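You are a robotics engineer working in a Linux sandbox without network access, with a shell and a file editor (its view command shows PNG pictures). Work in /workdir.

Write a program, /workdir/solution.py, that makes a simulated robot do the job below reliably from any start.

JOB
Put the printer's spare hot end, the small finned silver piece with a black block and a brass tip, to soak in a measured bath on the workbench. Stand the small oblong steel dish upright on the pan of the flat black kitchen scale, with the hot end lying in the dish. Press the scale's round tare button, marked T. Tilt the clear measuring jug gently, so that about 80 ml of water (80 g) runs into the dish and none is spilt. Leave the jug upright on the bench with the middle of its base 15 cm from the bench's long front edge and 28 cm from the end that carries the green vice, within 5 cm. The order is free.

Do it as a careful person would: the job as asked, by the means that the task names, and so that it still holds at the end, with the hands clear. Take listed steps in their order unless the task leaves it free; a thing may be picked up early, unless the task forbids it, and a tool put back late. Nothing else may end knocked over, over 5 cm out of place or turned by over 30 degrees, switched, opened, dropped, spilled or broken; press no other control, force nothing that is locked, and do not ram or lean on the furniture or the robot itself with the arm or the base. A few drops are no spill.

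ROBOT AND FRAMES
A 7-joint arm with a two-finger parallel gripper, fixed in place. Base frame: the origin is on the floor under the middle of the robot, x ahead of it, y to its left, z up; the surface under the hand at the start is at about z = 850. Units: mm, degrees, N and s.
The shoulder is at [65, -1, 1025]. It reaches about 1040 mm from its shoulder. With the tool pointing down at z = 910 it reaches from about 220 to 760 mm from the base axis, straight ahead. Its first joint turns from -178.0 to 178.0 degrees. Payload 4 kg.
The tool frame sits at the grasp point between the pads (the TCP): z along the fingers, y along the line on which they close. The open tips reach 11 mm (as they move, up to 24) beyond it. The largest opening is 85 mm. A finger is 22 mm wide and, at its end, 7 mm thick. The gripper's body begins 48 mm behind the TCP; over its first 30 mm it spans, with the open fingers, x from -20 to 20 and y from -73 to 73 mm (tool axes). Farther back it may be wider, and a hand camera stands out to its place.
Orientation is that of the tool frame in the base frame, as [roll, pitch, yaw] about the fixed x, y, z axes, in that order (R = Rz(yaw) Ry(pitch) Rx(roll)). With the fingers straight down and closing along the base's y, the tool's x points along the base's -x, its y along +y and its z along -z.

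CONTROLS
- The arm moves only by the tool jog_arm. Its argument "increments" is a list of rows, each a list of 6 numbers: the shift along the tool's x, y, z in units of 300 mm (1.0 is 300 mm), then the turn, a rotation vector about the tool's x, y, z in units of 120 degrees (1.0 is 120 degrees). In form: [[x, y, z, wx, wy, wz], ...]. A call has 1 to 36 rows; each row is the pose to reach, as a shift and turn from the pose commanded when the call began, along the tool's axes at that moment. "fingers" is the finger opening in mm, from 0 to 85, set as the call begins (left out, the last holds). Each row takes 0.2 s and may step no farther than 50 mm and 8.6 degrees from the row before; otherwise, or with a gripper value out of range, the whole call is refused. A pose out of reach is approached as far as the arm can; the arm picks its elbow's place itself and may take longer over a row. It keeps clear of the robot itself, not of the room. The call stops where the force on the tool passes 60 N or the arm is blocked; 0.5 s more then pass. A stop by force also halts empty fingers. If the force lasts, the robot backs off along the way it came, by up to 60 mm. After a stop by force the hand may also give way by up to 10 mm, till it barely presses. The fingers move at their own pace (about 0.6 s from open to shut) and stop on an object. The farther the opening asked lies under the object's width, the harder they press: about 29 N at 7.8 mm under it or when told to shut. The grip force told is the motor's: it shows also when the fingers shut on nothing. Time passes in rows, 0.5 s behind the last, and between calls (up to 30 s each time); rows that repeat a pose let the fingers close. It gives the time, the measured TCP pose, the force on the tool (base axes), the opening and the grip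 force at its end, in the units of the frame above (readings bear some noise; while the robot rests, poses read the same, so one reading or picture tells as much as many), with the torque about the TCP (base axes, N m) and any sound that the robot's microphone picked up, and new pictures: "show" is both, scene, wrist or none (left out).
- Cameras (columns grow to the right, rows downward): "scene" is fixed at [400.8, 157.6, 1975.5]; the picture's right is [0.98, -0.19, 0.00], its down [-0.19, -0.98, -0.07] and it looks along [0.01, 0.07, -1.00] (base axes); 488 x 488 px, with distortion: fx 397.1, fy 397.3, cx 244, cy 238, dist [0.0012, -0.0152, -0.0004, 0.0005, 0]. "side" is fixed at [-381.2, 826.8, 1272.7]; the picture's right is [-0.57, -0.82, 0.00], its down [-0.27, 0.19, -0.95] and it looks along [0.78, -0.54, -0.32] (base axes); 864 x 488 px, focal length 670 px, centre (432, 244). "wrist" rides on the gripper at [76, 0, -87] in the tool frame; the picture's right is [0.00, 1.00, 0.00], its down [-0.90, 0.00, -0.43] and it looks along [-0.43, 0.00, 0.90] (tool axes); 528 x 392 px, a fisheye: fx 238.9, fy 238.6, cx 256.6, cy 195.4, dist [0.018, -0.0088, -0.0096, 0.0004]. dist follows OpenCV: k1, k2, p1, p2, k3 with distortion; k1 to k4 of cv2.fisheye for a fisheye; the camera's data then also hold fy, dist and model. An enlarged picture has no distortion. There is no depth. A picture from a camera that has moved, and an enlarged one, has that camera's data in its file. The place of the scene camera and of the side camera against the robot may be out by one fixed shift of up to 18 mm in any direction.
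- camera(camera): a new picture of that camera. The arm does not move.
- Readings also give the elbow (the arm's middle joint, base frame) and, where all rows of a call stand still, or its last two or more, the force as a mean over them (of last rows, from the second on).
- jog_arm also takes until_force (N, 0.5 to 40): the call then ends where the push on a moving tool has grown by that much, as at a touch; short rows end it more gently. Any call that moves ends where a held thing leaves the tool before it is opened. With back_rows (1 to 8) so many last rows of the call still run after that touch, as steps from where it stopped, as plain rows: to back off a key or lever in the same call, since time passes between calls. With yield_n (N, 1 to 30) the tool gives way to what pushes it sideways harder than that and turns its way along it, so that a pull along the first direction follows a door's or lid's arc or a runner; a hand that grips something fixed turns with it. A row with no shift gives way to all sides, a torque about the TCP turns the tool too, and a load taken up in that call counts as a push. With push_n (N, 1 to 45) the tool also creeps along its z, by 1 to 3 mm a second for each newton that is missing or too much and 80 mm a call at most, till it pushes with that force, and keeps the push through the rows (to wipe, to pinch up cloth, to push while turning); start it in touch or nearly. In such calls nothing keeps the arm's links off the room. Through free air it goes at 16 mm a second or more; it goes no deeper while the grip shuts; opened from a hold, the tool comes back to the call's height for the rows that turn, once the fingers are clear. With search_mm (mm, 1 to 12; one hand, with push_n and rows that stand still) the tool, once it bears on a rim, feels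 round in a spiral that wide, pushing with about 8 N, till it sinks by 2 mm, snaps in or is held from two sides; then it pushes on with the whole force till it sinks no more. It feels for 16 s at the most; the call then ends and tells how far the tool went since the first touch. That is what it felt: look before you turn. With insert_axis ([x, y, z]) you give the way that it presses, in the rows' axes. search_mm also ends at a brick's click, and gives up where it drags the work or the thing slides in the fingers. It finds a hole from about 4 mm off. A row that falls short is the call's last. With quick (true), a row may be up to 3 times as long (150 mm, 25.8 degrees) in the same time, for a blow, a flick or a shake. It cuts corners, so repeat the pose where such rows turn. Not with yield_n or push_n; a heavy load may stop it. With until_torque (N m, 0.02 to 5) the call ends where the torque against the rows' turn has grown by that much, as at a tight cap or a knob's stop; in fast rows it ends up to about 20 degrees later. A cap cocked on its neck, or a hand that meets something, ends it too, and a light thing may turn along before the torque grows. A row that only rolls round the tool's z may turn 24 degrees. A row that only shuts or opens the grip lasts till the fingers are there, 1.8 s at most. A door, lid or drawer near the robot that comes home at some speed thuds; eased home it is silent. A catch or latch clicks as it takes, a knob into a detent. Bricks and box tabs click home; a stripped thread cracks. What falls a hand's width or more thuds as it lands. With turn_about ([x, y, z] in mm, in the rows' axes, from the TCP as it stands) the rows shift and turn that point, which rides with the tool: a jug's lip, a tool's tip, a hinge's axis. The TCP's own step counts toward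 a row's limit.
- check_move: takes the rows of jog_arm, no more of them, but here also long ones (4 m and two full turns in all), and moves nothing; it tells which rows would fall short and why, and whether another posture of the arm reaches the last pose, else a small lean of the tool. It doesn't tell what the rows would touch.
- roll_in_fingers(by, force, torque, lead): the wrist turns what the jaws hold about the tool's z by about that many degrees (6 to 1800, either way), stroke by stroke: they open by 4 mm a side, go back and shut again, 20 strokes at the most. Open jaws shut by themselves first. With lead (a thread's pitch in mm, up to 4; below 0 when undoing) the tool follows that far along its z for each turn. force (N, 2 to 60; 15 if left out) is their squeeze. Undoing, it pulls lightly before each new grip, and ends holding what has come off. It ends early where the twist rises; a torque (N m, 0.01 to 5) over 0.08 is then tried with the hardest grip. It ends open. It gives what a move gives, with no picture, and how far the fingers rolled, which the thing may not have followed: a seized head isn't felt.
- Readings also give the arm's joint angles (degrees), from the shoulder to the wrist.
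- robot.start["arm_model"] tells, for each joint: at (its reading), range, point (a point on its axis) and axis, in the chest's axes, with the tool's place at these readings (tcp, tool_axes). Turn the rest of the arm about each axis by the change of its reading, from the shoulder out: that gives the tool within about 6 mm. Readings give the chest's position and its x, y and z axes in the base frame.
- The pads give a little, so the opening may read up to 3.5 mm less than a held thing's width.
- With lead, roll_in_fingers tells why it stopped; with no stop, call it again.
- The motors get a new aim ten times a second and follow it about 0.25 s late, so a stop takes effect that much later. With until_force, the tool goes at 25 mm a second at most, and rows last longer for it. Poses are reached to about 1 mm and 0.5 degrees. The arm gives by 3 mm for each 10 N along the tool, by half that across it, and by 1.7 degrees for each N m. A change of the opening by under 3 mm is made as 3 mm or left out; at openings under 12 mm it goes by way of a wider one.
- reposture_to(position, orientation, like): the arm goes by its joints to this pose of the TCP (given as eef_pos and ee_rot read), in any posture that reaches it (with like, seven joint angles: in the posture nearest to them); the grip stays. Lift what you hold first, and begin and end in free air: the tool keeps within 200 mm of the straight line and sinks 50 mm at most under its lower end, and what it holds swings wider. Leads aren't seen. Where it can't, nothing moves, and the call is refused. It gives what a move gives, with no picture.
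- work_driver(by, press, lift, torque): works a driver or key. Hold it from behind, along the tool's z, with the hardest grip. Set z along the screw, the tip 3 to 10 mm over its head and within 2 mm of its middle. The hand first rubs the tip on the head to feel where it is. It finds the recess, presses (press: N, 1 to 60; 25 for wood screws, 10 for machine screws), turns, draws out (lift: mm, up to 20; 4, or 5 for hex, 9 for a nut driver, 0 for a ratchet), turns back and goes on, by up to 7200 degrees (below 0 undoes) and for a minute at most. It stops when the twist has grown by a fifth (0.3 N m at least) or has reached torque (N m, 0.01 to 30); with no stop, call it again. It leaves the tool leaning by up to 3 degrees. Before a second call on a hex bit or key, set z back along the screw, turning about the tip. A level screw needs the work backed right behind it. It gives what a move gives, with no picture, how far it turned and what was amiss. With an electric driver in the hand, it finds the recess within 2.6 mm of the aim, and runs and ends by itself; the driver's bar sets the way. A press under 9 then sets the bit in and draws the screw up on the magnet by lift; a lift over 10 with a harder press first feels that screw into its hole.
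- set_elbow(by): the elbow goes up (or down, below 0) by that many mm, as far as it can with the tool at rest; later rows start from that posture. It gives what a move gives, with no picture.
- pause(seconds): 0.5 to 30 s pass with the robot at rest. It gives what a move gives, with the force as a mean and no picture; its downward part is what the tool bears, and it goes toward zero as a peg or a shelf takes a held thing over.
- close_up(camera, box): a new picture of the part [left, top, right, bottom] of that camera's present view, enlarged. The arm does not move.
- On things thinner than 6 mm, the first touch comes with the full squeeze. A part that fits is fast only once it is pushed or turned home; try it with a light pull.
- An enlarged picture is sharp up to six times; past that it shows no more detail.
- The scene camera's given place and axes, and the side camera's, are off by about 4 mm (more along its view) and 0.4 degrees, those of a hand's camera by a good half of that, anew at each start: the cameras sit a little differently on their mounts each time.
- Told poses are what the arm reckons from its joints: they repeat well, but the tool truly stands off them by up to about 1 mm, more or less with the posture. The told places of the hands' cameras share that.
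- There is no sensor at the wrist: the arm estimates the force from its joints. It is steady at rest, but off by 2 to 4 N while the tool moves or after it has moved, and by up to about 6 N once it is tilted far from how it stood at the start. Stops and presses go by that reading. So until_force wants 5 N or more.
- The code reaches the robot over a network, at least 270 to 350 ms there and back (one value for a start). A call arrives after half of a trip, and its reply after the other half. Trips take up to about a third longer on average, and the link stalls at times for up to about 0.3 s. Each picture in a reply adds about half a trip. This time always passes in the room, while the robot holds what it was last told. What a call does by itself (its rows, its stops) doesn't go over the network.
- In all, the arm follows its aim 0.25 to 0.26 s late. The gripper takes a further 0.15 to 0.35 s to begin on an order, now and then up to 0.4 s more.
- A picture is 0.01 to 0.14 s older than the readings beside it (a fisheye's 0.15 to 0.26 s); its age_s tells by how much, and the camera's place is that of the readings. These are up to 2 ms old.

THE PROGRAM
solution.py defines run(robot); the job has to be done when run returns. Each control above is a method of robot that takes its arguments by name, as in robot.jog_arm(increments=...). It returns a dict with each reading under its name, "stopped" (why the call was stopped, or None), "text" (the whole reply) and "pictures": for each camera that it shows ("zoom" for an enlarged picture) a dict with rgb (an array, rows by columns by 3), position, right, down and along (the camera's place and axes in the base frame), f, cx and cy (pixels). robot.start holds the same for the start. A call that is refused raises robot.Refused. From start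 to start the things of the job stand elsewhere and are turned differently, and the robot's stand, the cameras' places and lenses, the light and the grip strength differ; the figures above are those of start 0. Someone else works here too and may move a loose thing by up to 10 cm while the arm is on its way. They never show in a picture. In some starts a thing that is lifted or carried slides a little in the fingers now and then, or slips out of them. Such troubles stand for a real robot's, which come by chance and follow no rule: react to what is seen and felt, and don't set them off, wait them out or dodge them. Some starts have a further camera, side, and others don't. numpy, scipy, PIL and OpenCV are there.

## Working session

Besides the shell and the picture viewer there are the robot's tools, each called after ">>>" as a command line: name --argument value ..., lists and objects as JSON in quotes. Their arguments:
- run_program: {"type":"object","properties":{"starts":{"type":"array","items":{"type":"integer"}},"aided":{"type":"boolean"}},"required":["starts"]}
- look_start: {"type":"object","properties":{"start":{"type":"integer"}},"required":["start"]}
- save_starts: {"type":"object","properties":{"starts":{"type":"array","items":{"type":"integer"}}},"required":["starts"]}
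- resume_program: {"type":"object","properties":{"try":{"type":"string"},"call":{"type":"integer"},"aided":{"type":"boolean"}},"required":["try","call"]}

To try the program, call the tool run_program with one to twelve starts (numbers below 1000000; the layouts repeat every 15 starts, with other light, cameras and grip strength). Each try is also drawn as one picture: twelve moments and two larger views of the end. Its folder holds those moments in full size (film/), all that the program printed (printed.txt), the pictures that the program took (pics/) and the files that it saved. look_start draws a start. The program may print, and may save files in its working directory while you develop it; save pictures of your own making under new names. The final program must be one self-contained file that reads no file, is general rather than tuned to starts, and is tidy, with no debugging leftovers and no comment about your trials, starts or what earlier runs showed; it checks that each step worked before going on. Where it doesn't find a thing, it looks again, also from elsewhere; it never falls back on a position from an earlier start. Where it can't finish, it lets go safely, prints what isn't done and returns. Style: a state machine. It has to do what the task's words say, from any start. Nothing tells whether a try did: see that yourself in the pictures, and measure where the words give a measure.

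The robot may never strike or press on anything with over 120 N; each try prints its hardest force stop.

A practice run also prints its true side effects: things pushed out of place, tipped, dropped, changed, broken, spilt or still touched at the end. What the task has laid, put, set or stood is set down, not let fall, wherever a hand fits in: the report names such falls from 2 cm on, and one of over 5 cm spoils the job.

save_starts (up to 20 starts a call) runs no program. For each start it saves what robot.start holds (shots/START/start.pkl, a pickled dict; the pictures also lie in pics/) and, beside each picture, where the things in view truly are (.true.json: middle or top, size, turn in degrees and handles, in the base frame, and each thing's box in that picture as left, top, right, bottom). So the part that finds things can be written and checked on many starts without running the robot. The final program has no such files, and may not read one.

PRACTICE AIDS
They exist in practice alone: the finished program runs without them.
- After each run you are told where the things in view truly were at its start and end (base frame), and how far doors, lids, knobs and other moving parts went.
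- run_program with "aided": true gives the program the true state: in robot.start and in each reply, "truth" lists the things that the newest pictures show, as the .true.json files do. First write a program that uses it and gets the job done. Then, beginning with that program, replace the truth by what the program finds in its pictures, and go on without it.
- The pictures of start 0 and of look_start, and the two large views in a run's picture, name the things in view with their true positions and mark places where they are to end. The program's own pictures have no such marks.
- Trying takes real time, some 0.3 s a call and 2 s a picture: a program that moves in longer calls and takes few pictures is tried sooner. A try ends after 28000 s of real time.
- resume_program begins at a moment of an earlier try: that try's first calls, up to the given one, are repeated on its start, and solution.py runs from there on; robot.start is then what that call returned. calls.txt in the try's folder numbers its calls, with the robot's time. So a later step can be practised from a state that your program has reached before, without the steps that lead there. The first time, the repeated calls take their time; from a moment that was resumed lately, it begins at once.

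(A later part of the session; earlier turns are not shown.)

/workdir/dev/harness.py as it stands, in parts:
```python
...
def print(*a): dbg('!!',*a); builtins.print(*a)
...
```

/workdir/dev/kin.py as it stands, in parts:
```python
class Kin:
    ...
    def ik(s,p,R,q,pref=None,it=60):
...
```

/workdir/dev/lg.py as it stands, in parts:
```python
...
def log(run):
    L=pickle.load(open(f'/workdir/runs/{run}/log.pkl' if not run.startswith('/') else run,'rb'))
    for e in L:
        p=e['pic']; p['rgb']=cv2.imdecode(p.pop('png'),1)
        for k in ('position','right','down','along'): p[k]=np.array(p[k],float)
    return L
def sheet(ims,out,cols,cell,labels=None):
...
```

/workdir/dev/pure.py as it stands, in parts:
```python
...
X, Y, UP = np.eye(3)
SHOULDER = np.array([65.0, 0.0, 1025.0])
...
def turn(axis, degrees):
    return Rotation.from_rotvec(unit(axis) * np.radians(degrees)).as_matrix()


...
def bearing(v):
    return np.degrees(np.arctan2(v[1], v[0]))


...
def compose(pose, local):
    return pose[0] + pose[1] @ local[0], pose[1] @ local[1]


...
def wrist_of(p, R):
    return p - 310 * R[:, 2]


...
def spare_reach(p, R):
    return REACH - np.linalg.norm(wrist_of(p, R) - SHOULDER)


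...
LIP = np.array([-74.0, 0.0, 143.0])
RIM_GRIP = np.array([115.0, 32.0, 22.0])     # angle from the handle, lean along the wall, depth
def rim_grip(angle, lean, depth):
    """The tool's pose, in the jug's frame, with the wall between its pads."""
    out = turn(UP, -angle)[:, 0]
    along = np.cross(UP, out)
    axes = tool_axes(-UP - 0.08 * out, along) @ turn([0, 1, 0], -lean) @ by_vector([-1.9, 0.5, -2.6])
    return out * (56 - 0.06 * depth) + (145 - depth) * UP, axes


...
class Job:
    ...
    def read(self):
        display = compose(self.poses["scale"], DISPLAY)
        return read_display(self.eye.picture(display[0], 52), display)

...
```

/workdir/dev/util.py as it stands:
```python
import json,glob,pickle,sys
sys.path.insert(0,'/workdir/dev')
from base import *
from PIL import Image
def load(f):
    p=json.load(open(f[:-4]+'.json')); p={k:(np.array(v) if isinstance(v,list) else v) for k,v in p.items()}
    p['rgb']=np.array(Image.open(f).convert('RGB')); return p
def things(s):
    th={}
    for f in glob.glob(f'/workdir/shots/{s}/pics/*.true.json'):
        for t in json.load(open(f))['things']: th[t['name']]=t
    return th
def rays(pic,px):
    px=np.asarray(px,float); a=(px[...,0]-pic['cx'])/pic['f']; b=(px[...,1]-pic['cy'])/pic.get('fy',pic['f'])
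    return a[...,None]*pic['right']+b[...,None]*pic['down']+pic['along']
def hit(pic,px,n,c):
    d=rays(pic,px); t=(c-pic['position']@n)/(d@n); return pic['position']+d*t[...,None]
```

>>> run_program --starts '[0,8]' --aided true

```text
start 0: the program ran to its end; ended at 418 s after 196 calls; force stops 0; side effects: none; picture: runs/020_start0/film.png
truly, at the start (base frame, mm): spare hot end middle [525.0, 240.0, 861.0], turned -136.0 degrees; steel dish middle [622.0, 304.0, 864.0], turned -139.0 degrees; kitchen scale tare button middle [206.0, 529.0, 869.0], slid to -0.0 (shut 0.0, open 2.0); measuring jug middle [686.0, 191.0, 922.0], turned -45.0 degrees; workbench top [403.0, 346.0, 850.0], turned -135.0 degrees; kitchen scale pan top [241.0, 641.0, 868.0], turned -45.0 degrees; small bolt middle [261.0, 455.0, 854.0], turned -115.0 degrees; small bolt middle [273.0, 492.0, 854.0], turned -5.0 degrees; green circuit board middle [346.0, 467.0, 858.0], turned -135.0 degrees; blue wire end middle [315.0, 535.0, 851.0], turned -120.0 degrees; blue circuit board middle [400.0, 414.0, 858.0], turned -125.0 degrees; kitchen scale middle [228.0, 629.0, 859.0], turned -45.0 degrees; nail brush middle [453.0, 297.0, 867.0], turned -53.0 degrees
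truly, at the end (base frame, mm): spare hot end middle [525.0, 240.0, 861.0], turned -136.0 degrees; steel dish middle [250.0, 650.0, 882.0], turned -45.0 degrees; kitchen scale tare button middle [206.0, 529.0, 869.0], slid to -0.0 (shut 0.0, open 2.0); measuring jug middle [686.0, 191.0, 922.0], turned -45.0 degrees; workbench top [403.0, 346.0, 850.0], turned -135.0 degrees; kitchen scale pan top [241.0, 641.0, 868.0], turned -45.0 degrees; nail brush middle [453.0, 297.0, 867.0], turned -53.0 degrees; purple battery cell middle [549.0, 327.0, 859.0], turned -142.0 degrees; green battery cell middle [514.0, 362.0, 859.0], turned -130.0 degrees; blue circuit board middle [400.0, 414.0, 858.0], turned -125.0 degrees; solder wire dispenser middle [494.0, 419.0, 858.0], turned -132.0 degrees; cordless soldering iron middle [545.0, 559.0, 1029.0], turned -135.0 degrees; printed gear middle [672.0, 71.0, 854.0], turned -135.0 degrees; soldering dial middle [520.0, 498.0, 886.0], turned to 0.0 degrees (shut 0.0, open 220.0); green circuit board middle [346.0, 467.0, 858.0], turned -135.0 degrees; cell charger middle [644.0, 431.0, 866.0], turned -135.0 degrees
truly, parts that move: kitchen scale tare button slides from 0 (shut) to 2 (open) mm: -0 at the start, -0 to -0 on the way, -0 at the end; dryer dial turns from 0 (shut) to 270 (open) degrees: 0 at the start, 0 to 0 on the way, 0 at the end; hot plate dial turns from 0 (shut) to 220 (open) degrees: 0 at the start, 0 to 0 on the way, 0 at the end; soldering dial turns from 0 (shut) to 220 (open) degrees: 0 at the start, 0 to 0 on the way, 0 at the end; bath dial turns from 0 (shut) to 120 (open) degrees: 0 at the start, 0 to 0 on the way, 0 at the end; sprung charger contact slides from 0 (shut) to 5 (open) mm: -0 at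 the start, -0 to -0 on the way, -0 at the end
fetch dish: the fingers met something on their way down to the dish
fetch dish: the hand did not get where it was sent (stopped in row 5: the held thing left the tool; the commanded pose is now the measured one)
Not done: the dish is not standing on the pan; the hot end is not lying in the dish; the scale is not tared; the dish does not hold about 80 g of water; the jug is not standing at its place.

start 8: the program ran to its end; ended at 356 s after 194 calls; force stops 0; side effects: none; picture: runs/020_start8/film.png
truly, at the start (base frame, mm): spare hot end middle [599.0, 203.0, 861.0], turned 35.0 degrees; steel dish middle [513.0, 106.0, 864.0], turned -128.0 degrees; kitchen scale tare button middle [242.0, 494.0, 869.0], slid to -0.0 (shut 0.0, open 2.0); measuring jug middle [721.0, 156.0, 922.0], turned -45.0 degrees; workbench top [438.0, 311.0, 850.0], turned -135.0 degrees; kitchen scale pan top [276.0, 606.0, 868.0], turned -45.0 degrees; green circuit board middle [382.0, 431.0, 858.0], turned -135.0 degrees; kitchen scale middle [264.0, 593.0, 859.0], turned -45.0 degrees; blue circuit board middle [435.0, 378.0, 858.0], turned -125.0 degrees
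truly, at the end (base frame, mm): spare hot end middle [272.0, 617.0, 883.0], turned 134.0 degrees; steel dish middle [280.0, 611.0, 882.0], turned -46.0 degrees; kitchen scale tare button middle [242.0, 494.0, 869.0], slid to -0.0 (shut 0.0, open 2.0); measuring jug middle [650.0, -100.0, 922.0], turned -40.0 degrees; workbench top [438.0, 311.0, 850.0], turned -135.0 degrees; kitchen scale pan top [276.0, 606.0, 868.0], turned -45.0 degrees; printed gear middle [707.0, 35.0, 854.0], turned -135.0 degrees; small bolt middle [620.0, 116.0, 854.0], turned 65.0 degrees; felt applicator middle [799.0, 21.0, 872.0], turned -125.0 degrees; sponge middle [816.0, -63.0, 866.0]; nail brush middle [513.0, 260.0, 867.0], turned -62.0 degrees
truly, parts that move: kitchen scale tare button slides from 0 (shut) to 2 (open) mm: -0 at the start, -0 to 1.5 on the way, -0 at the end; dryer dial turns from 0 (shut) to 270 (open) degrees: 0 at the start, 0 to 0 on the way, 0 at the end; hot plate dial turns from 0 (shut) to 220 (open) degrees: 0 at the start, 0 to 0 on the way, 0 at the end; soldering dial turns from 0 (shut) to 220 (open) degrees: 0 at the start, 0 to 0 on the way, 0 at the end; bath dial turns from 0 (shut) to 120 (open) degrees: 0 at the start, 0 to 0 on the way, 0 at the end; dryer lid turns from 0 (shut) to 100 (open) degrees: -0 at the start, -0 to -0 on the way, -0 at the end; vice jaw slides from 0 (shut) to 80 (open) mm: -0 at the start, -0 to -0 on the way, -0 at the end
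The job is done.
```

```bash
cd /workdir/runs; cut -c1-170 020_start8/out.txt
```

```text
== survey t=0 cpu=0 [ 158.3  341.4 1204.1] gap 85.3 q [ 81.   6.   9.  71.  -1. 103. 108.]
== inspect t=24 cpu=2 [ 557.4  -42.6 1154. ] gap 0.0 q [ 25.  14.  42.  76. -12.  76.  10.]
    guesses ('jug', [[720.8, 161.9], [-10.100000000000023, 507.4], [506.1, 93.2]])
    #10 look_for locate jug 0.70 [710.8 167.5 850. ] -46 off 11 err [-1.8  0.9] -0
    guesses ('scale', [[262.9, 595.4], [432.1, 98.2], [837.1, 273.2]])
    #11 look_for locate scale 0.85 [261.7 593.  850. ] -45 off 3 err [-1.6 -1.6] 0
    guesses ('dish', [[510.79999999999995, 109.9], [231.79999999999995, 514.9], [195.0, 760.7]])
    #12 look_for locate dish 0.86 [511.8 106.9 850. ] -128 off 3 err [ 0.  -1.5] 0
    guesses ('hot end', [[595.9, 205.39999999999998], [478.1, 83.2], [534.1, 151.2]])
    #13 look_for locate hot end 0.80 [599.3 201.4 850. ] 33 off 5 err [-0.7 -1.5] -2
== fetch_dish t=50 cpu=10 [ 514.9  173.6 1137.7] gap 0.0 q [28.  4.  8. 91. -1. 57.  1.]
    choose_grip room 87[  0. -29.  33.][   0.    0. -100.]
    #14 has_moved locate dish 0.66 [510.8 106.9 850. ] -127 off 1 err [ 0.6 -2.3] 1
    pinch gap 2.9
    #15 fetch_dish locate dish 0.62 [509.8 108.9 850. ] -127 off 2 err [ 0.  -1.5] 0
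== set_dish t=70 cpu=11 [487.9 124.3 927. ] gap 2.9 q [20. 25.  6. 97. -3. 58. 40.]
    lower early 1.0 gap 2.9
== inspect t=87 cpu=11 [261.2 593.  958. ] gap 22.0 q [ 64.  50. -20.  48.  15.  84.  56.]
    #16 look_for locate scale 0.84 [261.7 593.  850. ] -45 off 0 err [-1.6 -1.6] 0
    #17 look_for locate dish 0.90 [279.4 613.4 868. ] -45 off 2 err [-1.4 -0.9] 0
    #18 look_for locate hot end 0.82 [599.3 202.7 850. ] 31 off 1 err [ 0.1 -0.4] -4
== fetch_hot_end t=100 cpu=12 [ 516.3  169.6 1139.5] gap 0.0 q [27.  4.  8. 91. -1. 57.  2.]
    choose_grip room 19[-25.    0.   33.5][ 37.5   0.  -92.7]
    #19 has_moved locate hot end 0.74 [600.6 203.3 850. ] 31 off 1 err [ 1.5 -0.7] -4
    pinch gap 22.0
    #20 fetch_hot_end locate hot end 0.80 [597.8 204.6 850. ] 32 off 3 err [-1.   2.5] 0
== lay_hot_end t=119 cpu=13 [578.8 190.1 927.9] gap 22.0 q [ 21.  26.   5. 100. -14.  33.  25.]
    #21 has_moved locate dish 0.78 [279.4 612.4 868. ] 135 off 1 err [-0.7 -1.6] 0
    lower early 1.3 gap 22.0
    #22 has_moved locate dish 0.68 [279.4 612.4 868. ] 135 off 0 err [-0.7 -1.6] 0
== inspect t=143 cpu=14 [289.5 600.9 962.5] gap 27.3 q [ 48.  48. -27.  57.  -1.  70.  70.]
    #23 look_for locate scale 0.83 [261.7 593.  850. ] -45 off 0 err [-1.6 -1.6] 0
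    #24 look_for locate dish 0.88 [278.4 611.4 868. ] -46 off 1 err [-1.4 -0.9] 0
    #25 look_for locate hot end 0.89 [269.7 617.4 872. ] 135 off 11 err [1.9 1.4] 1
== tare t=153 cpu=15 [ 248.8  528.5 1137.6] gap 0.0 q [ 60.  15. -13.  79.   5.  59.  -3.]
== inspect t=169 cpu=15 [239.3 492.8 931.6] gap 0.0 q [ 66.  35.  -6.  80.   4.  66. -28.]
    #26 look_for locate scale 0.83 [261.7 593.  850. ] -45 off 0 err [-1.6 -1.6] 0
    #27 look_for locate dish 0.87 [278.4 612.4 868. ] 134 off 1 err [-2.1 -0.2] 0
    #28 look_for locate hot end 0.89 [269.7 617.1 872. ] 135 off 10 err [1.6 1.6] 1
    read #29 0 tilt None t 180.1 gap 0.0
    read #30 0 tilt None t 180.1 gap 0.0
    read #31 0 tilt None t 183.1 gap 0.0
== fetch_jug t=183 cpu=17 [ 179.6  448.2 1138.1] gap 0.0 q [ 59.   1. -16.  95.  -0.  55.   2.]
    #32 look_for locate jug 0.67 [710.8 166.7 850. ] -46 off 1 err [-1.3  0.4] -0
    pinch gap 7.5
    #33 figures 0.41
== bring_jug t=208 cpu=17 [ 659.6  148.2 1007.7] gap 7.5 q [  3.  51.  12.  42. -39.  98. -63.]
    #34 figures 0.48
    #34 figures 0.54
    track_jug (array([111. ,  33.5,  19. ]), array([-3., -3.,  3.]), 7.5)
    #35 figures 0.49
    #35 figures 0.52
    track_jug (array([112. ,  33. ,  20.5]), array([-3., -3.,  3.]), 7.5)
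    #36 figures 0.45
    #36 figures 0.52
    track_jug (array([116. ,  29.5,  22. ]), array([-3., -3.,  3.]), 6.7)
    #37 dish front 0.76 [2.5 0.9 0. ] 0.0
== pour t=239 cpu=18 [ 276.7  542.6 1030.8] gap 6.7 q [  66.   29.   -6.   73.    6.   64. -138.]
    read #38 0 tilt 22.0 t 238.7 gap 6.7
    read #39 0 tilt 22.0 t 241.7 gap 6.7
    read #40 0 tilt 23.3 t 243.5 gap 6.7
    read #41 0 tilt 24.6 t 245.4 gap 6.7
    read #42 0 tilt 25.9 t 247.2 gap 6.7
    read #43 0 tilt 27.2 t 249.1 gap 6.4
    read #44 0 tilt 28.5 t 250.9 gap 6.4
    read #45 0 tilt 29.8 t 252.7 gap 6.4
    read #46 0 tilt 31.1 t 255.2 gap 6.4
    read #47 0 tilt 32.4 t 257.0 gap 6.4
    read #48 0 tilt 33.7 t 258.9 gap 6.7
    read #49 0 tilt 35.0 t 260.8 gap 7.2
    #50 figures 0.51
    #50 figures 0.57
    track_jug (array([121. ,  25.5,  25. ]), array([-3., -3.,  3.]), 7.5)
    read #51 0 tilt 31.4 t 265.1 gap 8.1
    read #52 0 tilt 32.7 t 266.9 gap 8.1
    read #53 0 tilt 34.0 t 268.8 gap 8.1
    read #54 0 tilt 35.3 t 270.5 gap 8.1
    read #55 0 tilt 36.6 t 272.3 gap 8.1
    read #56 0 tilt 37.9 t 274.1 gap 8.1
    read #57 0 tilt 39.2 t 275.9 gap 8.1
    read #58 4 tilt 40.5 t 277.7 gap 8.1
    read #59 14 tilt 41.4 t 279.5 gap 8.1
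    read #60 30 tilt 42.3 t 282.1 gap 8.1
    read #61 42 tilt 43.0 t 284.8 gap 8.1
    read #62 53 tilt 43.7 t 286.7 gap 8.1
    read #63 64 tilt 43.9 t 288.5 gap 8.1
    read #64 71 tilt 43.9 t 290.4 gap 8.1
    read #65 77 tilt 43.9 t 292.2 gap 8.1
    read #66 79 tilt 34.4 t 294.8 gap 8.1
    read #67 79 tilt 34.4 t 297.2 gap 8.1
== set_jug t=297 cpu=19 [271.2 547.  993.1] gap 8.1 q [  81.   38.    4.   66.   18.   74. -156.]
    #68 figures 0.35
    #68 figures 0.41
    track_jug (array([116. ,  26.5,  21. ]), array([-3., -3.,  3.]), 6.4)
    lower early 0.7 gap 6.1
== inspect t=332 cpu=20 [ 587.9 -112.2 1030.9] gap 29.9 q [-17.  45.  18.  49. -32. 105. -40.]
    #69 look_for locate scale 0.81 [261.7 593.  850. ] -45 off 0 err [-1.6 -1.6] 0
    read #70 79 tilt None t 344.6 gap 0.0
    read #71 79 tilt None t 344.6 gap 0.0
    read #72 79 tilt None t 347.4 gap 0.0
== check_jug t=347 cpu=20 [ 180.2  449.3 1137.8] gap 0.0 q [ 49.   2. -26.  95.   0.  56.   0.]
    #73 look_for locate jug 0.62 [637.2 -90.3 850. ] -40 off 7 err [-2.6 -0.8] -0
== report t=356 cpu=21 [ 543.2  -79.3 1141.8] gap 0.0 q [ 1.  8. 13. 84. -3. 66.  3.]
!! The job is done.
goal [640.6 -95.5 850. ]
```

```bash
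cd /workdir/runs; grep -v "inspect locate\|find locate" 020_start0/out.txt | cut -c1-170 | head -90; wc -l 020_start0/out.txt
```

```text
== survey t=0 cpu=0 [ 141.3  348.8 1181. ] gap 85.0 q [ 77.   6.   0.  75.   0.  99. 103.]
== inspect t=23 cpu=3 [ 555.9  -43.5 1154.8] gap 0.0 q [ 25.  14.  41.  76. -12.  76.   9.]
    guesses ('jug', [[692.7, 197.7], [697.3, 248.0], [-269.5, 780.4]])
    #10 look_for locate jug 0.68 [679.5 203.7 850. ] -46 off 14 err [-0.1  4.4] -2
    guesses ('scale', [[228.39999999999998, 635.7], [643.4, 370.7], [671.3, 282.0]])
    #11 look_for locate scale 0.80 [229.6 632.9 850. ] -45 off 3 err [-1.6  3.9] 0
    guesses ('dish', [[624.7, 304.7], [240.70000000000005, 550.7], [838.3, 279.0]])
    #12 look_for locate dish 0.85 [625.7 305.7 850. ] -139 off 1 err [-3.9  1.1] 0
    guesses ('hot end', [[526.4, 241.7], [608.4, 269.7], [668.7, 335.7]])
    #13 look_for locate hot end 0.84 [528.4 239.7 850. ] -135 off 3 err [-2.2  2.6] 1
== fetch_dish t=47 cpu=10 [ 448.   200.4 1137.3] gap 0.0 q [53. -4. 24. 99.  2. 56. -1.]
    choose_grip room 25[30. 29. 33.][   0.    0. -100.]
    #14 has_moved locate dish 0.66 [623.7 306.7 850. ] -139 off 2 err [-3.1 -0.9] 0
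!! fetch dish: the fingers met something on their way down to the dish
== recover t=63 cpu=10 [627.5 348.9 943. ] gap 22.0 q [ 38.  57.  24.  35. -20.  90.  17.]
== inspect t=65 cpu=10 [ 594.1  328.3 1074.7] gap 22.0 q [ 36.  51.  23.  22. -19. 109.  14.]
    #15 look_for locate scale 0.82 [228.4 632.9 850. ] -45 off 1 err [-2.5  3. ] 0
    #16 look_for locate dish 0.85 [625.7 305.7 850. ] 41 off 2 err [-3.9  1.1] 0
    #17 look_for locate hot end 0.83 [529.1 241.1 850. ] -135 off 2 err [-3.7  2.1] 1
== fetch_dish t=78 cpu=11 [ 450.9  199.5 1137.3] gap 0.0 q [60. -4. 32. 99.  2. 57. -2.]
    choose_grip room 5[ 0. 29. 33.][   0.    0. -100.]
    #18 has_moved locate dish 0.73 [623.7 306.7 850. ] 40 off 2 err [-3.1 -0.9] -1
    pinch gap 2.8
    #19 fetch_dish locate dish 0.61 [622.7 306.7 850. ] 40 off 1 err [-2.4 -0.2] 0
== set_dish t=99 cpu=12 [605.1 328.8 927.4] gap 2.8 q [ 42.  52.  30.  50. -23.  83.  20.]
    lower early -0.5 gap 2.8
== inspect t=118 cpu=12 [227.1 632.1 956.4] gap 22.0 q [76. 54.  4. 38. -3. 89. 62.]
    #20 look_for locate scale 0.80 [229.6 632.9 850. ] -45 off 1 err [-1.6  3.9] 0
    #21 look_for locate dish 0.89 [249.6 653.9 868. ] -45 off 2 err [-1.6  2.5] 0
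    #22 look_for locate hot end 0.84 [528.5 240.3 850. ] -135 off 1 err [-2.7  2.2] 1
== fetch_dish t=132 cpu=14 [ 450.   199.8 1136.6] gap 0.0 q [ 57.  -4.  28. 100.   2.  56.  -2.]
    choose_grip room 487[ 0. 29. 33.][   0.    0. -100.]
    #23 has_moved locate dish 0.83 [179.6 614.9 868. ] -45 off 80 err [-2.3 -2.5] 0
    choose_grip room 516[ 0. 29. 33.][   0.    0. -100.]
    #24 has_moved locate dish 0.78 [180.6 615.9 868. ] 135 off 1 err [-2.3 -1.1] 0
    pinch gap 2.8
    #25 fetch_dish locate dish 0.65 [179.6 613.9 868. ] 135 off 2 err [-1.6 -1.8] 0
!! fetch dish: the hand did not get where it was sent (stopped in row 5: the held thing left the tool; the commanded pose is now the measured one)
== recover t=164 cpu=15 [159.9 595.6 945. ] gap 0.0 q [86. 45. 12. 57. -9. 79. 60.]
== inspect t=166 cpu=15 [ 160.   594.9 1075. ] gap 0.0 q [ 84.  45.  11.  34.  -8. 102.  58.]
    #26 look_for locate scale 0.66 [228.4 631.7 850. ] -45 off 2 err [-1.6  2.2] 0
    #27 look_for locate dish 0.85 [173.2 613.  868. ] -46 off 8 err [-2.   3.6] 0
    #28 look_for locate hot end 0.83 [528.5 240.3 850. ] -135 off 0 err [-2.7  2.2] 1
== fetch_dish t=178 cpu=17 [ 450.5  200.2 1137.7] gap 0.0 q [75. -5. 45. 99.  5. 57. -4.]
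    choose_grip room 521[ 0. 29. 33.][   0.    0. -100.]
    #29 has_moved locate dish 0.79 [170.2 610.  868. ] -46 off 4 err [-1.9 -0.6] 0
    pinch gap 2.8
    #30 fetch_dish locate dish 0.66 [168.2 609.  868. ] 134 off 2 err [-2.6 -1.3] 0
== set_dish t=200 cpu=17 [149.4 589.8 944.6] gap 2.8 q [ 90.  44.  20.  60. -15.  78.  62.]
    lower early 0.0 gap 2.8
== inspect t=211 cpu=18 [227.8 630.7 956.4] gap 22.0 q [ 80.  53.  17.  39. -14.  89.  66.]
    #31 look_for locate scale 0.80 [229.6 632.9 850. ] -45 off 2 err [-1.6  3.9] 0
    #32 look_for locate dish 0.90 [250.7 653.2 868. ] -45 off 3 err [-1.1  3.4] 0
    #33 look_for locate hot end 0.83 [528.5 240.3 850. ] -135 off 0 err [-2.7  2.2] 1
== fetch_dish t=227 cpu=19 [ 450.6  200.9 1137.3] gap 0.0 q [79. -5. 48. 99.  5. 57. -4.]
    choose_grip room 485[ 0. 29. 33.][   0.    0. -100.]
    #34 has_moved locate dish 0.82 [245.7 651.2 868. ] 135 off 5 err [-3.2 -1.5] 0
    pinch gap 2.8
    #35 fetch_dish locate dish 0.63 [244.7 648.2 868. ] 134 off 3 err [-1.8 -1.5] -1
== set_dish t=250 cpu=20 [226.  630.6 945.3] gap 2.8 q [ 83.  54.  24.  40. -19.  88.  68.]
    lower early -0.2 gap 2.8
== inspect t=261 cpu=20 [229.6 632.6 956.6] gap 22.0 q [ 82.  54.  25.  38. -20.  90.  68.]
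    #36 look_for locate scale 0.81 [228.4 632.9 850. ] -45 off 1 err [-2.5  3. ] 0
    #37 look_for locate dish 0.89 [252.6 653.  868. ] 135 off 3 err [-1.7  2.5] 0
    #38 look_for locate hot end 0.84 [529.2 241.  850. ] -135 off 1 err [-3.7  2.2] 1
== fetch_dish t=276 cpu=21 [ 450.5  200.1 1138.3] gap 0.0 q [53. -3. 25. 98.  2. 57. -1.]
    choose_grip room 484[ 0. 29. 33.][   0.    0. -100.]
    #39 has_moved locate dish 0.77 [247.6 651.  868. ] 135 off 5 err [-3.9 -2.4] 0
    pinch gap 2.8
    #40 fetch_dish locate dish 0.62 [246.6 648.  868. ] 134 off 3 err [-1.7 -1.7] -1
== set_dish t=298 cpu=22 [227.5 630.8 944.8] gap 2.8 q [77. 54.  6. 40. -5. 86. 62.]
    lower early 0.2 gap 2.8
== inspect t=309 cpu=22 [227.3 632.3 957. ] gap 22.0 q [76. 54.  5. 38. -4. 89. 61.]
    #41 look_for locate scale 0.81 [228.4 632.9 850. ] -45 off 0 err [-2.5  3. ] 0
    #42 look_for locate dish 0.89 [252.1 652.8 868. ] 135 off 3 err [-1.2  2.8] 0
    #43 look_for locate hot end 0.84 [528.6 240.2 850. ] -135 off 1 err [-2.7  2.4] 1
== fetch_dish t=323 cpu=23 [ 451.8  200.5 1137.8] gap 0.0 q [58. -3. 30. 99.  2. 56. -1.]
    choose_grip room 484[ 0. 29. 33.][   0.    0. -100.]
    #44 has_moved locate dish 0.81 [248.1 650.8 868. ] -45 off 4 err [-2.6 -1.5] 0
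    pinch gap 2.8
    #45 fetch_dish locate dish 0.62 [247.1 648.8 868. ] 134 off 2 err [-1.9 -2.2] -1
== set_dish t=345 cpu=24 [228.2 630.1 945.2] gap 2.8 q [ 78.  54.  12.  40. -10.  87.  64.]
    lower early -0.7 gap 2.8
== inspect t=356 cpu=24 [228.2 632.  956.5] gap 22.0 q [ 79.  54.  13.  38. -10.  89.  64.]
    #46 look_for locate scale 0.82 [228.4 632.9 850. ] -45 off 0 err [-2.5  3. ] 0
    #47 look_for locate dish 0.90 [251.2 654.1 868. ] -45 off 3 err [-2.1  3.7] 0
    #48 look_for locate hot end 0.83 [529.3 240.2 850. ] -135 off 1 err [-3.2  2.8] 1
== fetch_dish t=369 cpu=25 [ 449.8  198.9 1138.3] gap 0.0 q [74. -5. 44. 99.  5. 57. -4.]
    choose_grip room 486[ 0. 29. 33.][   0.    0. -100.]
    #49 has_moved locate dish 0.81 [246.2 652.1 868. ] -45 off 5 err [-4.2 -1.3] 0
102 020_start0/out.txt
```

```bash
cd /workdir/runs; sed -n 22,36p 020_start0/calls.txt | cut -c1-330; cat ../dev/kin.py | head -40; cat ../dev/k1.py | head -30
```

```text
22 35.3 s close_up
23 41.7 s jog_arm
24 42.8 s set_elbow
25 43.1 s close_up
26 47.4 s jog_arm
27 47.7 s close_up
28 50.7 s jog_arm
29 57.3 s jog_arm
30 57.6 s camera
31 59.5 s jog_arm
32 61.5 s jog_arm
33 63.1 s jog_arm
34 64.9 s jog_arm
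35 68.7 s jog_arm
36 69.0 s close_up
class Kin:
    def __init__(s,start):
        m=start['arm_model']; s.at=np.array(m['at']); s.lo,s.hi=np.array(m['range']).T
        A=np.array(start['chest axes']).T; o=np.array(start['chest position'])
        s.pt=np.array(m['point'])@A.T+o; s.ax=np.array(m['axis'])@A.T; s.ax/=np.linalg.norm(s.ax,axis=1)[:,None]
        s.tcp=A@np.array(m['tcp'])+o; s.R0=Rot.from_matrix(A@np.array(m['tool_axes']).T).as_matrix()
    def fk(s,q):
        Rs=Rot.from_rotvec(s.ax*np.radians(q-s.at)[:,None]).as_matrix()
        R=np.eye(3); t=np.zeros(3); pts=[]; axs=[]
        for i in range(7):
            pts.append(R@s.pt[i]+t); axs.append(R@s.ax[i])
            t=t+R@(s.pt[i]-Rs[i]@s.pt[i]); R=R@Rs[i]
        return R@s.tcp+t,R@s.R0,np.array(pts),np.array(axs)
    def ik(s,p,R,q,pref=None,it=60):
        q=np.array(q,float)
        for k in range(it):
            pc,Rc,pts,axs=s.fk(q)
            e=np.r_[(p-pc)/300,Rot.from_matrix(R@Rc.T).as_rotvec()]
            J=np.vstack([np.cross(axs,pc-pts).T/300,axs.T])
            Ji=J.T@np.linalg.inv(J@J.T+1e-3*np.eye(6)); d=Ji@e
            if pref is not None and k<it-15: d+=(np.eye(7)-Ji@J)@np.radians(pref-q)*0.3
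            elif np.abs(e).max()<5e-4: break
            d=np.degrees(d); d*=min(1,15/(np.abs(d).max()+1e-9)); q=np.clip(q+d,s.lo,s.hi)
        return q,np.linalg.norm(e)*300
from util import *
exec(open('kin.py').read())
for s in [1,2,3,8]:
    st=pickle.load(open(f'/workdir/shots/{s}/start.pkl','rb')); K=Kin(st); T=things(s)
    h=np.array(T['measuring jug']['handles'][0]); q0=np.array(st['joint angles']); pan=np.array(T['kitchen scale pan']['top'])
    axis=np.array(T['measuring jug']['centre'])-13.5*U; axis[2]=850
    print('start',s)
    def tr(name,p,R):
        best=None
        for q7 in (-120,0,120):
          for q5 in (-90,0,90):
            az=-np.degrees(np.arctan2(p[1],p[0]))
            q,e=K.ik(p,R,[-az,45,0,70,q5,40,q7],pref=np.array([-az,45,0,70,0,0,0]))
            c=e*10+abs(q[2])+0.1*abs(q[4])+0.1*abs(q[6])
            if best is None or c<best[0]: best=(c,q,e)
        _,q,e=best; pts=K.fk(q)[2]
        print('  ',name,'err %.0f'%e,q.round(),'elb',pts[3].round(),'wr',pts[5].round())
    for pitch in (0,20,40):
      for sg in (1,-1):
        z=V*np.cos(np.radians(pitch))-Z*np.sin(np.radians(pitch)); R=frame(z,sg*Z)
        tr(f'C pitch {pitch} cam {sg}',h+20*Z,R)
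        for pd in (0,):
          Rj=rot(V,-50); lip=axis-73*U+143*Z
          tr(f'   pour',pan+20*U+60*Z+Rj@(h+20*Z-lip),Rj@R)
    tr('A',h+25*Z,frame(-Z,U))
```

```bash
cd /workdir/dev; python3 - <<'E'
from lg import *
L=log('020_start0'); sheet([L[i]['pic']['rgb'] for i in (12,14,18,19,23,26)],'m0.png',3,480,[L[i]['tag'] for i in (12,14,18,19,23,26)])
E
```

```text
(no output)
```

View /workdir/dev/m0.png

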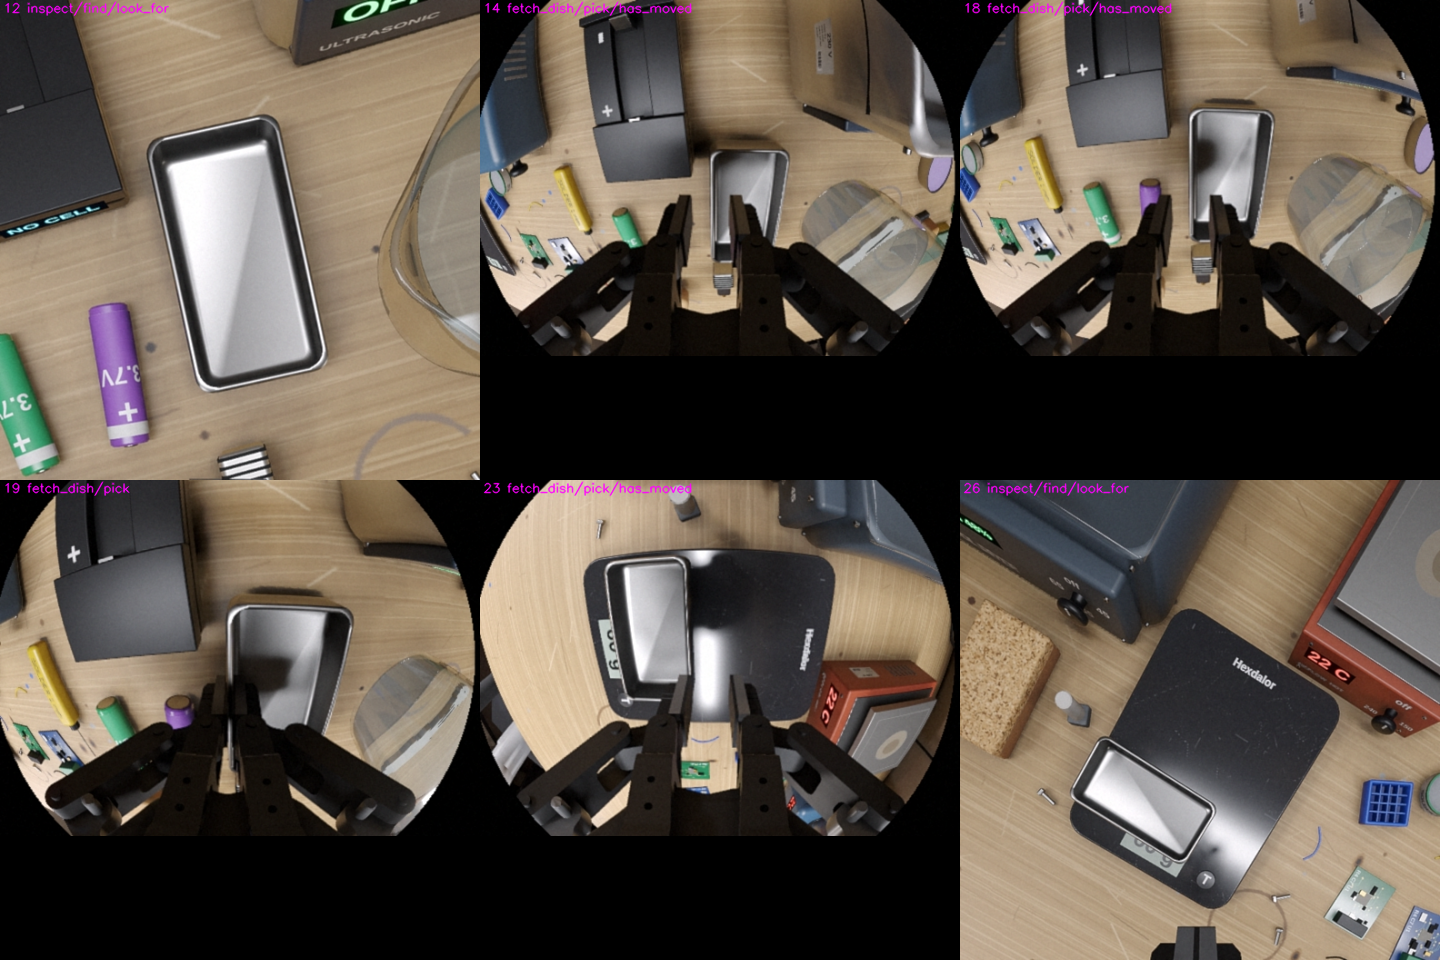

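```bash
cd /workdir/dev; cat > k2.py <<'E'
import pickle,json,glob
from util import things
exec(open('pure.py').read()); Rot=Rotation
exec(open('kin.py').read())
np.set_printoptions(precision=0,suppress=True,linewidth=170)
for s in [1,2,8,7]:
    st=pickle.load(open(f'/workdir/shots/{s}/start.pkl','rb')); K=Kin(st); T=things(s)
    wb=np.array(T['workbench'].get('top',T['workbench'].get('centre'))); S=turn(UP,-45); sc=wb+S@[-323,76,0]
    dish=(sc+S@[0,28,18],S)
    if s==1: print(K.lo,K.hi)
    for swing in (0,15,25):
      for rim in (RIM_GRIP,[121,22,25]):
        out=[]
        for th in (0,22,35,45,55,65):
            axes = turn(UP, -np.interp(th, [30, 55], [0, swing])) @ turn(Y, -th); lip=np.array([-5,0,12+(axes@(LIP+52*X))[2]+np.interp(th,[20,35],[30,0])])
            p,R=compose(compose(dish,(lip-axes@LIP,axes)),rim_grip(*rim)); az=bearing(wrist_of(p,R)-SHOULDER)
            pref=np.array([az,35,0,70,0,70,-140]); q,e=K.ik(p,R,pref,pref=None)
            for k in range(6): pr=q.copy(); pr[2]=0; q,e=K.ik(p,R,q,pref=pr,it=30)
            out.append('%4.0f(%3.0f,%3.0f)'%(q[6],q[2],e))
        print(s,swing,rim[1],' '.join(out))
E
python3 k2.py
```

```text
[-175. -126. -175.    2. -175. -117. -175.] [175. 126. 175. 145. 175. 117. 175.]
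1 0 32.0 -120( -0,  0) -141(  0,  0) -147(  0,  0) -149(  0,  0) -148(  0,  0) -145(  0,  0)
1 0 22 -140( -0,  0) -152(  0,  0) -155(  0,  0) -154(  0,  0) -149(  0,  0) -136( 15, 77)
1 15 32.0 -120( -0,  0) -141(  0,  0) -150(  0,  0) -157(  0,  0) -153(  0,  0) -145( 23,117)
1 15 22 -140( -0,  0) -152(  0,  0) -158(  0,  0) -158(  0,  0) -153( 27,130) -154( 49,157)
1 25 32.0 -120( -0,  0) -141(  0,  0) -152(  0,  0) -161(  0,  0) -159( 19, 99) -160( 38,166)
1 25 22 -140( -0,  0) -152(  0,  0) -160(  0,  0) -157(  8, 46) -170( 43,171) -175( 78,186)
2 0 32.0 -108( -0,  0) -128( -0,  0) -136(  0,  0) -140(  0,  0) -143(  0,  0) -144(  0,  0)
2 0 22 -128( -0,  0) -142(  0,  0) -147(  0,  0) -149(  0,  0) -149(  0,  0) -147(  0,  0)
2 15 32.0 -108( -0,  0) -128( -0,  0) -140(  0,  0) -149(  0,  0) -152(  0,  0) -143(  0,  1)
2 15 22 -128( -0,  0) -142(  0,  0) -150(  0,  0) -155(  0,  0) -146(  8, 48) -139( 25,128)
2 25 32.0 -108( -0,  0) -128( -0,  0) -142(  0,  0) -154(  0,  0) -155(  0,  0) -145( 22,119)
2 25 22 -128( -0,  0) -142(  0,  0) -152(  0,  0) -158(  0,  0) -153( 26,132) -154( 46,166)
8 0 32.0 -106( -0,  0) -130( -0,  0) -140(  0,  0) -145(  0,  0) -149(  0,  0) -150(  0,  0)
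8 0 22 -128( -0,  0) -145(  0,  0) -152(  0,  0) -155(  0,  0) -156(  0,  0) -156(  0,  0)
8 15 32.0 -106( -0,  0) -130( -0,  0) -144(  0,  0) -154(  0,  0) -159(  0,  0) -156(  0,  0)
8 15 22 -128( -0,  0) -145(  0,  0) -155(  0,  0) -161(  0,  0) -162(  0,  0) -154(  5, 24)
8 25 32.0 -106( -0,  0) -130( -0,  0) -146(  0,  0) -159(  0,  0) -165(  0,  0) -158(  2,  9)
8 25 22 -128( -0,  0) -145(  0,  0) -157(  0,  0) -165(  0,  0) -161(  4, 70) -150( 21,131)
7 0 32.0 -120( -0,  0) -141(  0,  0) -147(  0,  0) -149(  0,  0) -149(  0,  0) -145(  0,  0)
7 0 22 -140( -0,  0) -152(  0,  0) -155(  0,  0) -154(  0,  0) -150(  0,  0) -136( 15, 76)
7 15 32.0 -120( -0,  0) -141(  0,  0) -150(  0,  0) -157(  0,  0) -154(  0,  0) -145( 22,118)
7 15 22 -140( -0,  0) -152(  0,  0) -158(  0,  0) -158(  0,  0) -153( 26,131) -153( 47,162)
7 25 32.0 -120( -0,  0) -141(  0,  0) -152(  0,  0) -161(  0,  0) -159( 19, 99) -159( 37,168)
7 25 22 -140( -0,  0) -152(  0,  0) -160(  0,  0) -157(  7, 45) -169( 41,173) -175( 75,191)
```

```bash
cd /workdir/dev; cat > k2.py <<'E'
import pickle,json,glob
from util import things
exec(open('pure.py').read()); Rot=Rotation
exec(open('kin.py').read())
np.set_printoptions(precision=0,suppress=True,linewidth=170)
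for s in [1,2,8,3]:
    st=pickle.load(open(f'/workdir/shots/{s}/start.pkl','rb')); K=Kin(st); T=things(s)
    wb=np.array(T['workbench'].get('top',T['workbench'].get('centre'))); S=turn(UP,-45); sc=wb+S@[-323,76,0]
    dish=(sc+S@[0,28,18],S)
    for swing in (-10,0,15,25):
      for rim in (RIM_GRIP,[121,22,25]):
        out=[]
        for th in (22,35,45,50,55,60,65):
            axes = turn(UP, -np.interp(th, [30, 55], [0, swing])) @ turn(Y, -th); lip=np.array([-5,0,12+(axes@(LIP+52*X))[2]+np.interp(th,[20,35],[30,0])])
            p,R=compose(compose(dish,(lip-axes@LIP,axes)),rim_grip(*rim))
            out.append('%4.0f'%spare_reach(p,R))
        print(s,swing,rim[1],' '.join(out), S.T@(wrist_of(p,R)-dish[0]),S.T@(SHOULDER-dish[0]))
E
python3 k2.py
```

```text
1 -10 32.0  105   87   71   66   62   54   45 [-121. -150.  330.] [ 379. -588.  157.]
1 -10 22   67   51   40   37   35   27   19 [-165. -146.  288.] [ 379. -588.  157.]
1 0 32.0  105   85   60   49   37   25   13 [-145. -128.  330.] [ 379. -588.  157.]
1 0 22   67   48   26   15    4   -7  -17 [-188. -116.  288.] [ 379. -588.  157.]
1 15 32.0  105   81   43   21   -2  -18  -34 [-173.  -87.  330.] [ 379. -588.  157.]
1 15 22   67   43    4  -18  -40  -54  -68 [-212.  -65.  288.] [ 379. -588.  157.]
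1 25 32.0  105   79   31    2  -28  -45  -63 [-186.  -57.  330.] [ 379. -588.  157.]
1 25 22   67   39  -11  -39  -68  -83  -98 [-220.  -28.  288.] [ 379. -588.  157.]
2 -10 32.0  106   97   88   87   86   82   77 [-121. -150.  330.] [ 279. -639.  157.]
2 -10 22   76   69   64   64   65   61   56 [-165. -146.  288.] [ 279. -639.  157.]
2 0 32.0  106   96   79   71   63   55   46 [-145. -128.  330.] [ 279. -639.  157.]
2 0 22   76   66   51   43   35   27   19 [-188. -116.  288.] [ 279. -639.  157.]
2 15 32.0  106   93   64   45   25   11   -2 [-173.  -87.  330.] [ 279. -639.  157.]
2 15 22   76   61   29   10  -10  -22  -34 [-212.  -65.  288.] [ 279. -639.  157.]
2 25 32.0  106   92   53   27   -1  -17  -33 [-186.  -57.  330.] [ 279. -639.  157.]
2 25 22   76   58   15  -11  -39  -53  -67 [-220.  -28.  288.] [ 279. -639.  157.]
8 -10 32.0  147  137  128  125  125  120  114 [-121. -150.  330.] [ 279. -588.  157.]
8 -10 22  116  108  103  102  103   98   92 [-165. -146.  288.] [ 279. -588.  157.]
8 0 32.0  147  136  118  110  101   92   83 [-145. -128.  330.] [ 279. -588.  157.]
8 0 22  116  105   89   81   73   64   56 [-188. -116.  288.] [ 279. -588.  157.]
8 15 32.0  147  133  103   84   63   49   35 [-173.  -87.  330.] [ 279. -588.  157.]
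8 15 22  116  100   67   48   28   15    3 [-212.  -65.  288.] [ 279. -588.  157.]
8 25 32.0  147  132   91   65   37   21    5 [-186.  -57.  330.] [ 279. -588.  157.]
8 25 22  116   97   53   27   -1  -15  -29 [-220.  -28.  288.] [ 279. -588.  157.]
3 -10 32.0   89   75   63   60   58   52   46 [-121. -150.  330.] [ 329. -638.  157.]
3 -10 22   55   44   36   35   35   29   23 [-165. -146.  288.] [ 329. -638.  157.]
3 0 32.0   89   74   54   44   34   24   14 [-145. -128.  330.] [ 329. -638.  157.]
3 0 22   55   41   22   13    4   -5  -14 [-188. -116.  288.] [ 329. -638.  157.]
3 15 32.0   89   71   38   17   -4  -19  -33 [-173.  -87.  330.] [ 329. -638.  157.]
3 15 22   55   36    0  -20  -41  -54  -67 [-212.  -65.  288.] [ 329. -638.  157.]
3 25 32.0   89   69   26   -1  -30  -47  -64 [-186.  -57.  330.] [ 329. -638.  157.]
3 25 22   55   32  -14  -41  -70  -85  -99 [-220.  -28.  288.] [ 329. -638.  157.]
```

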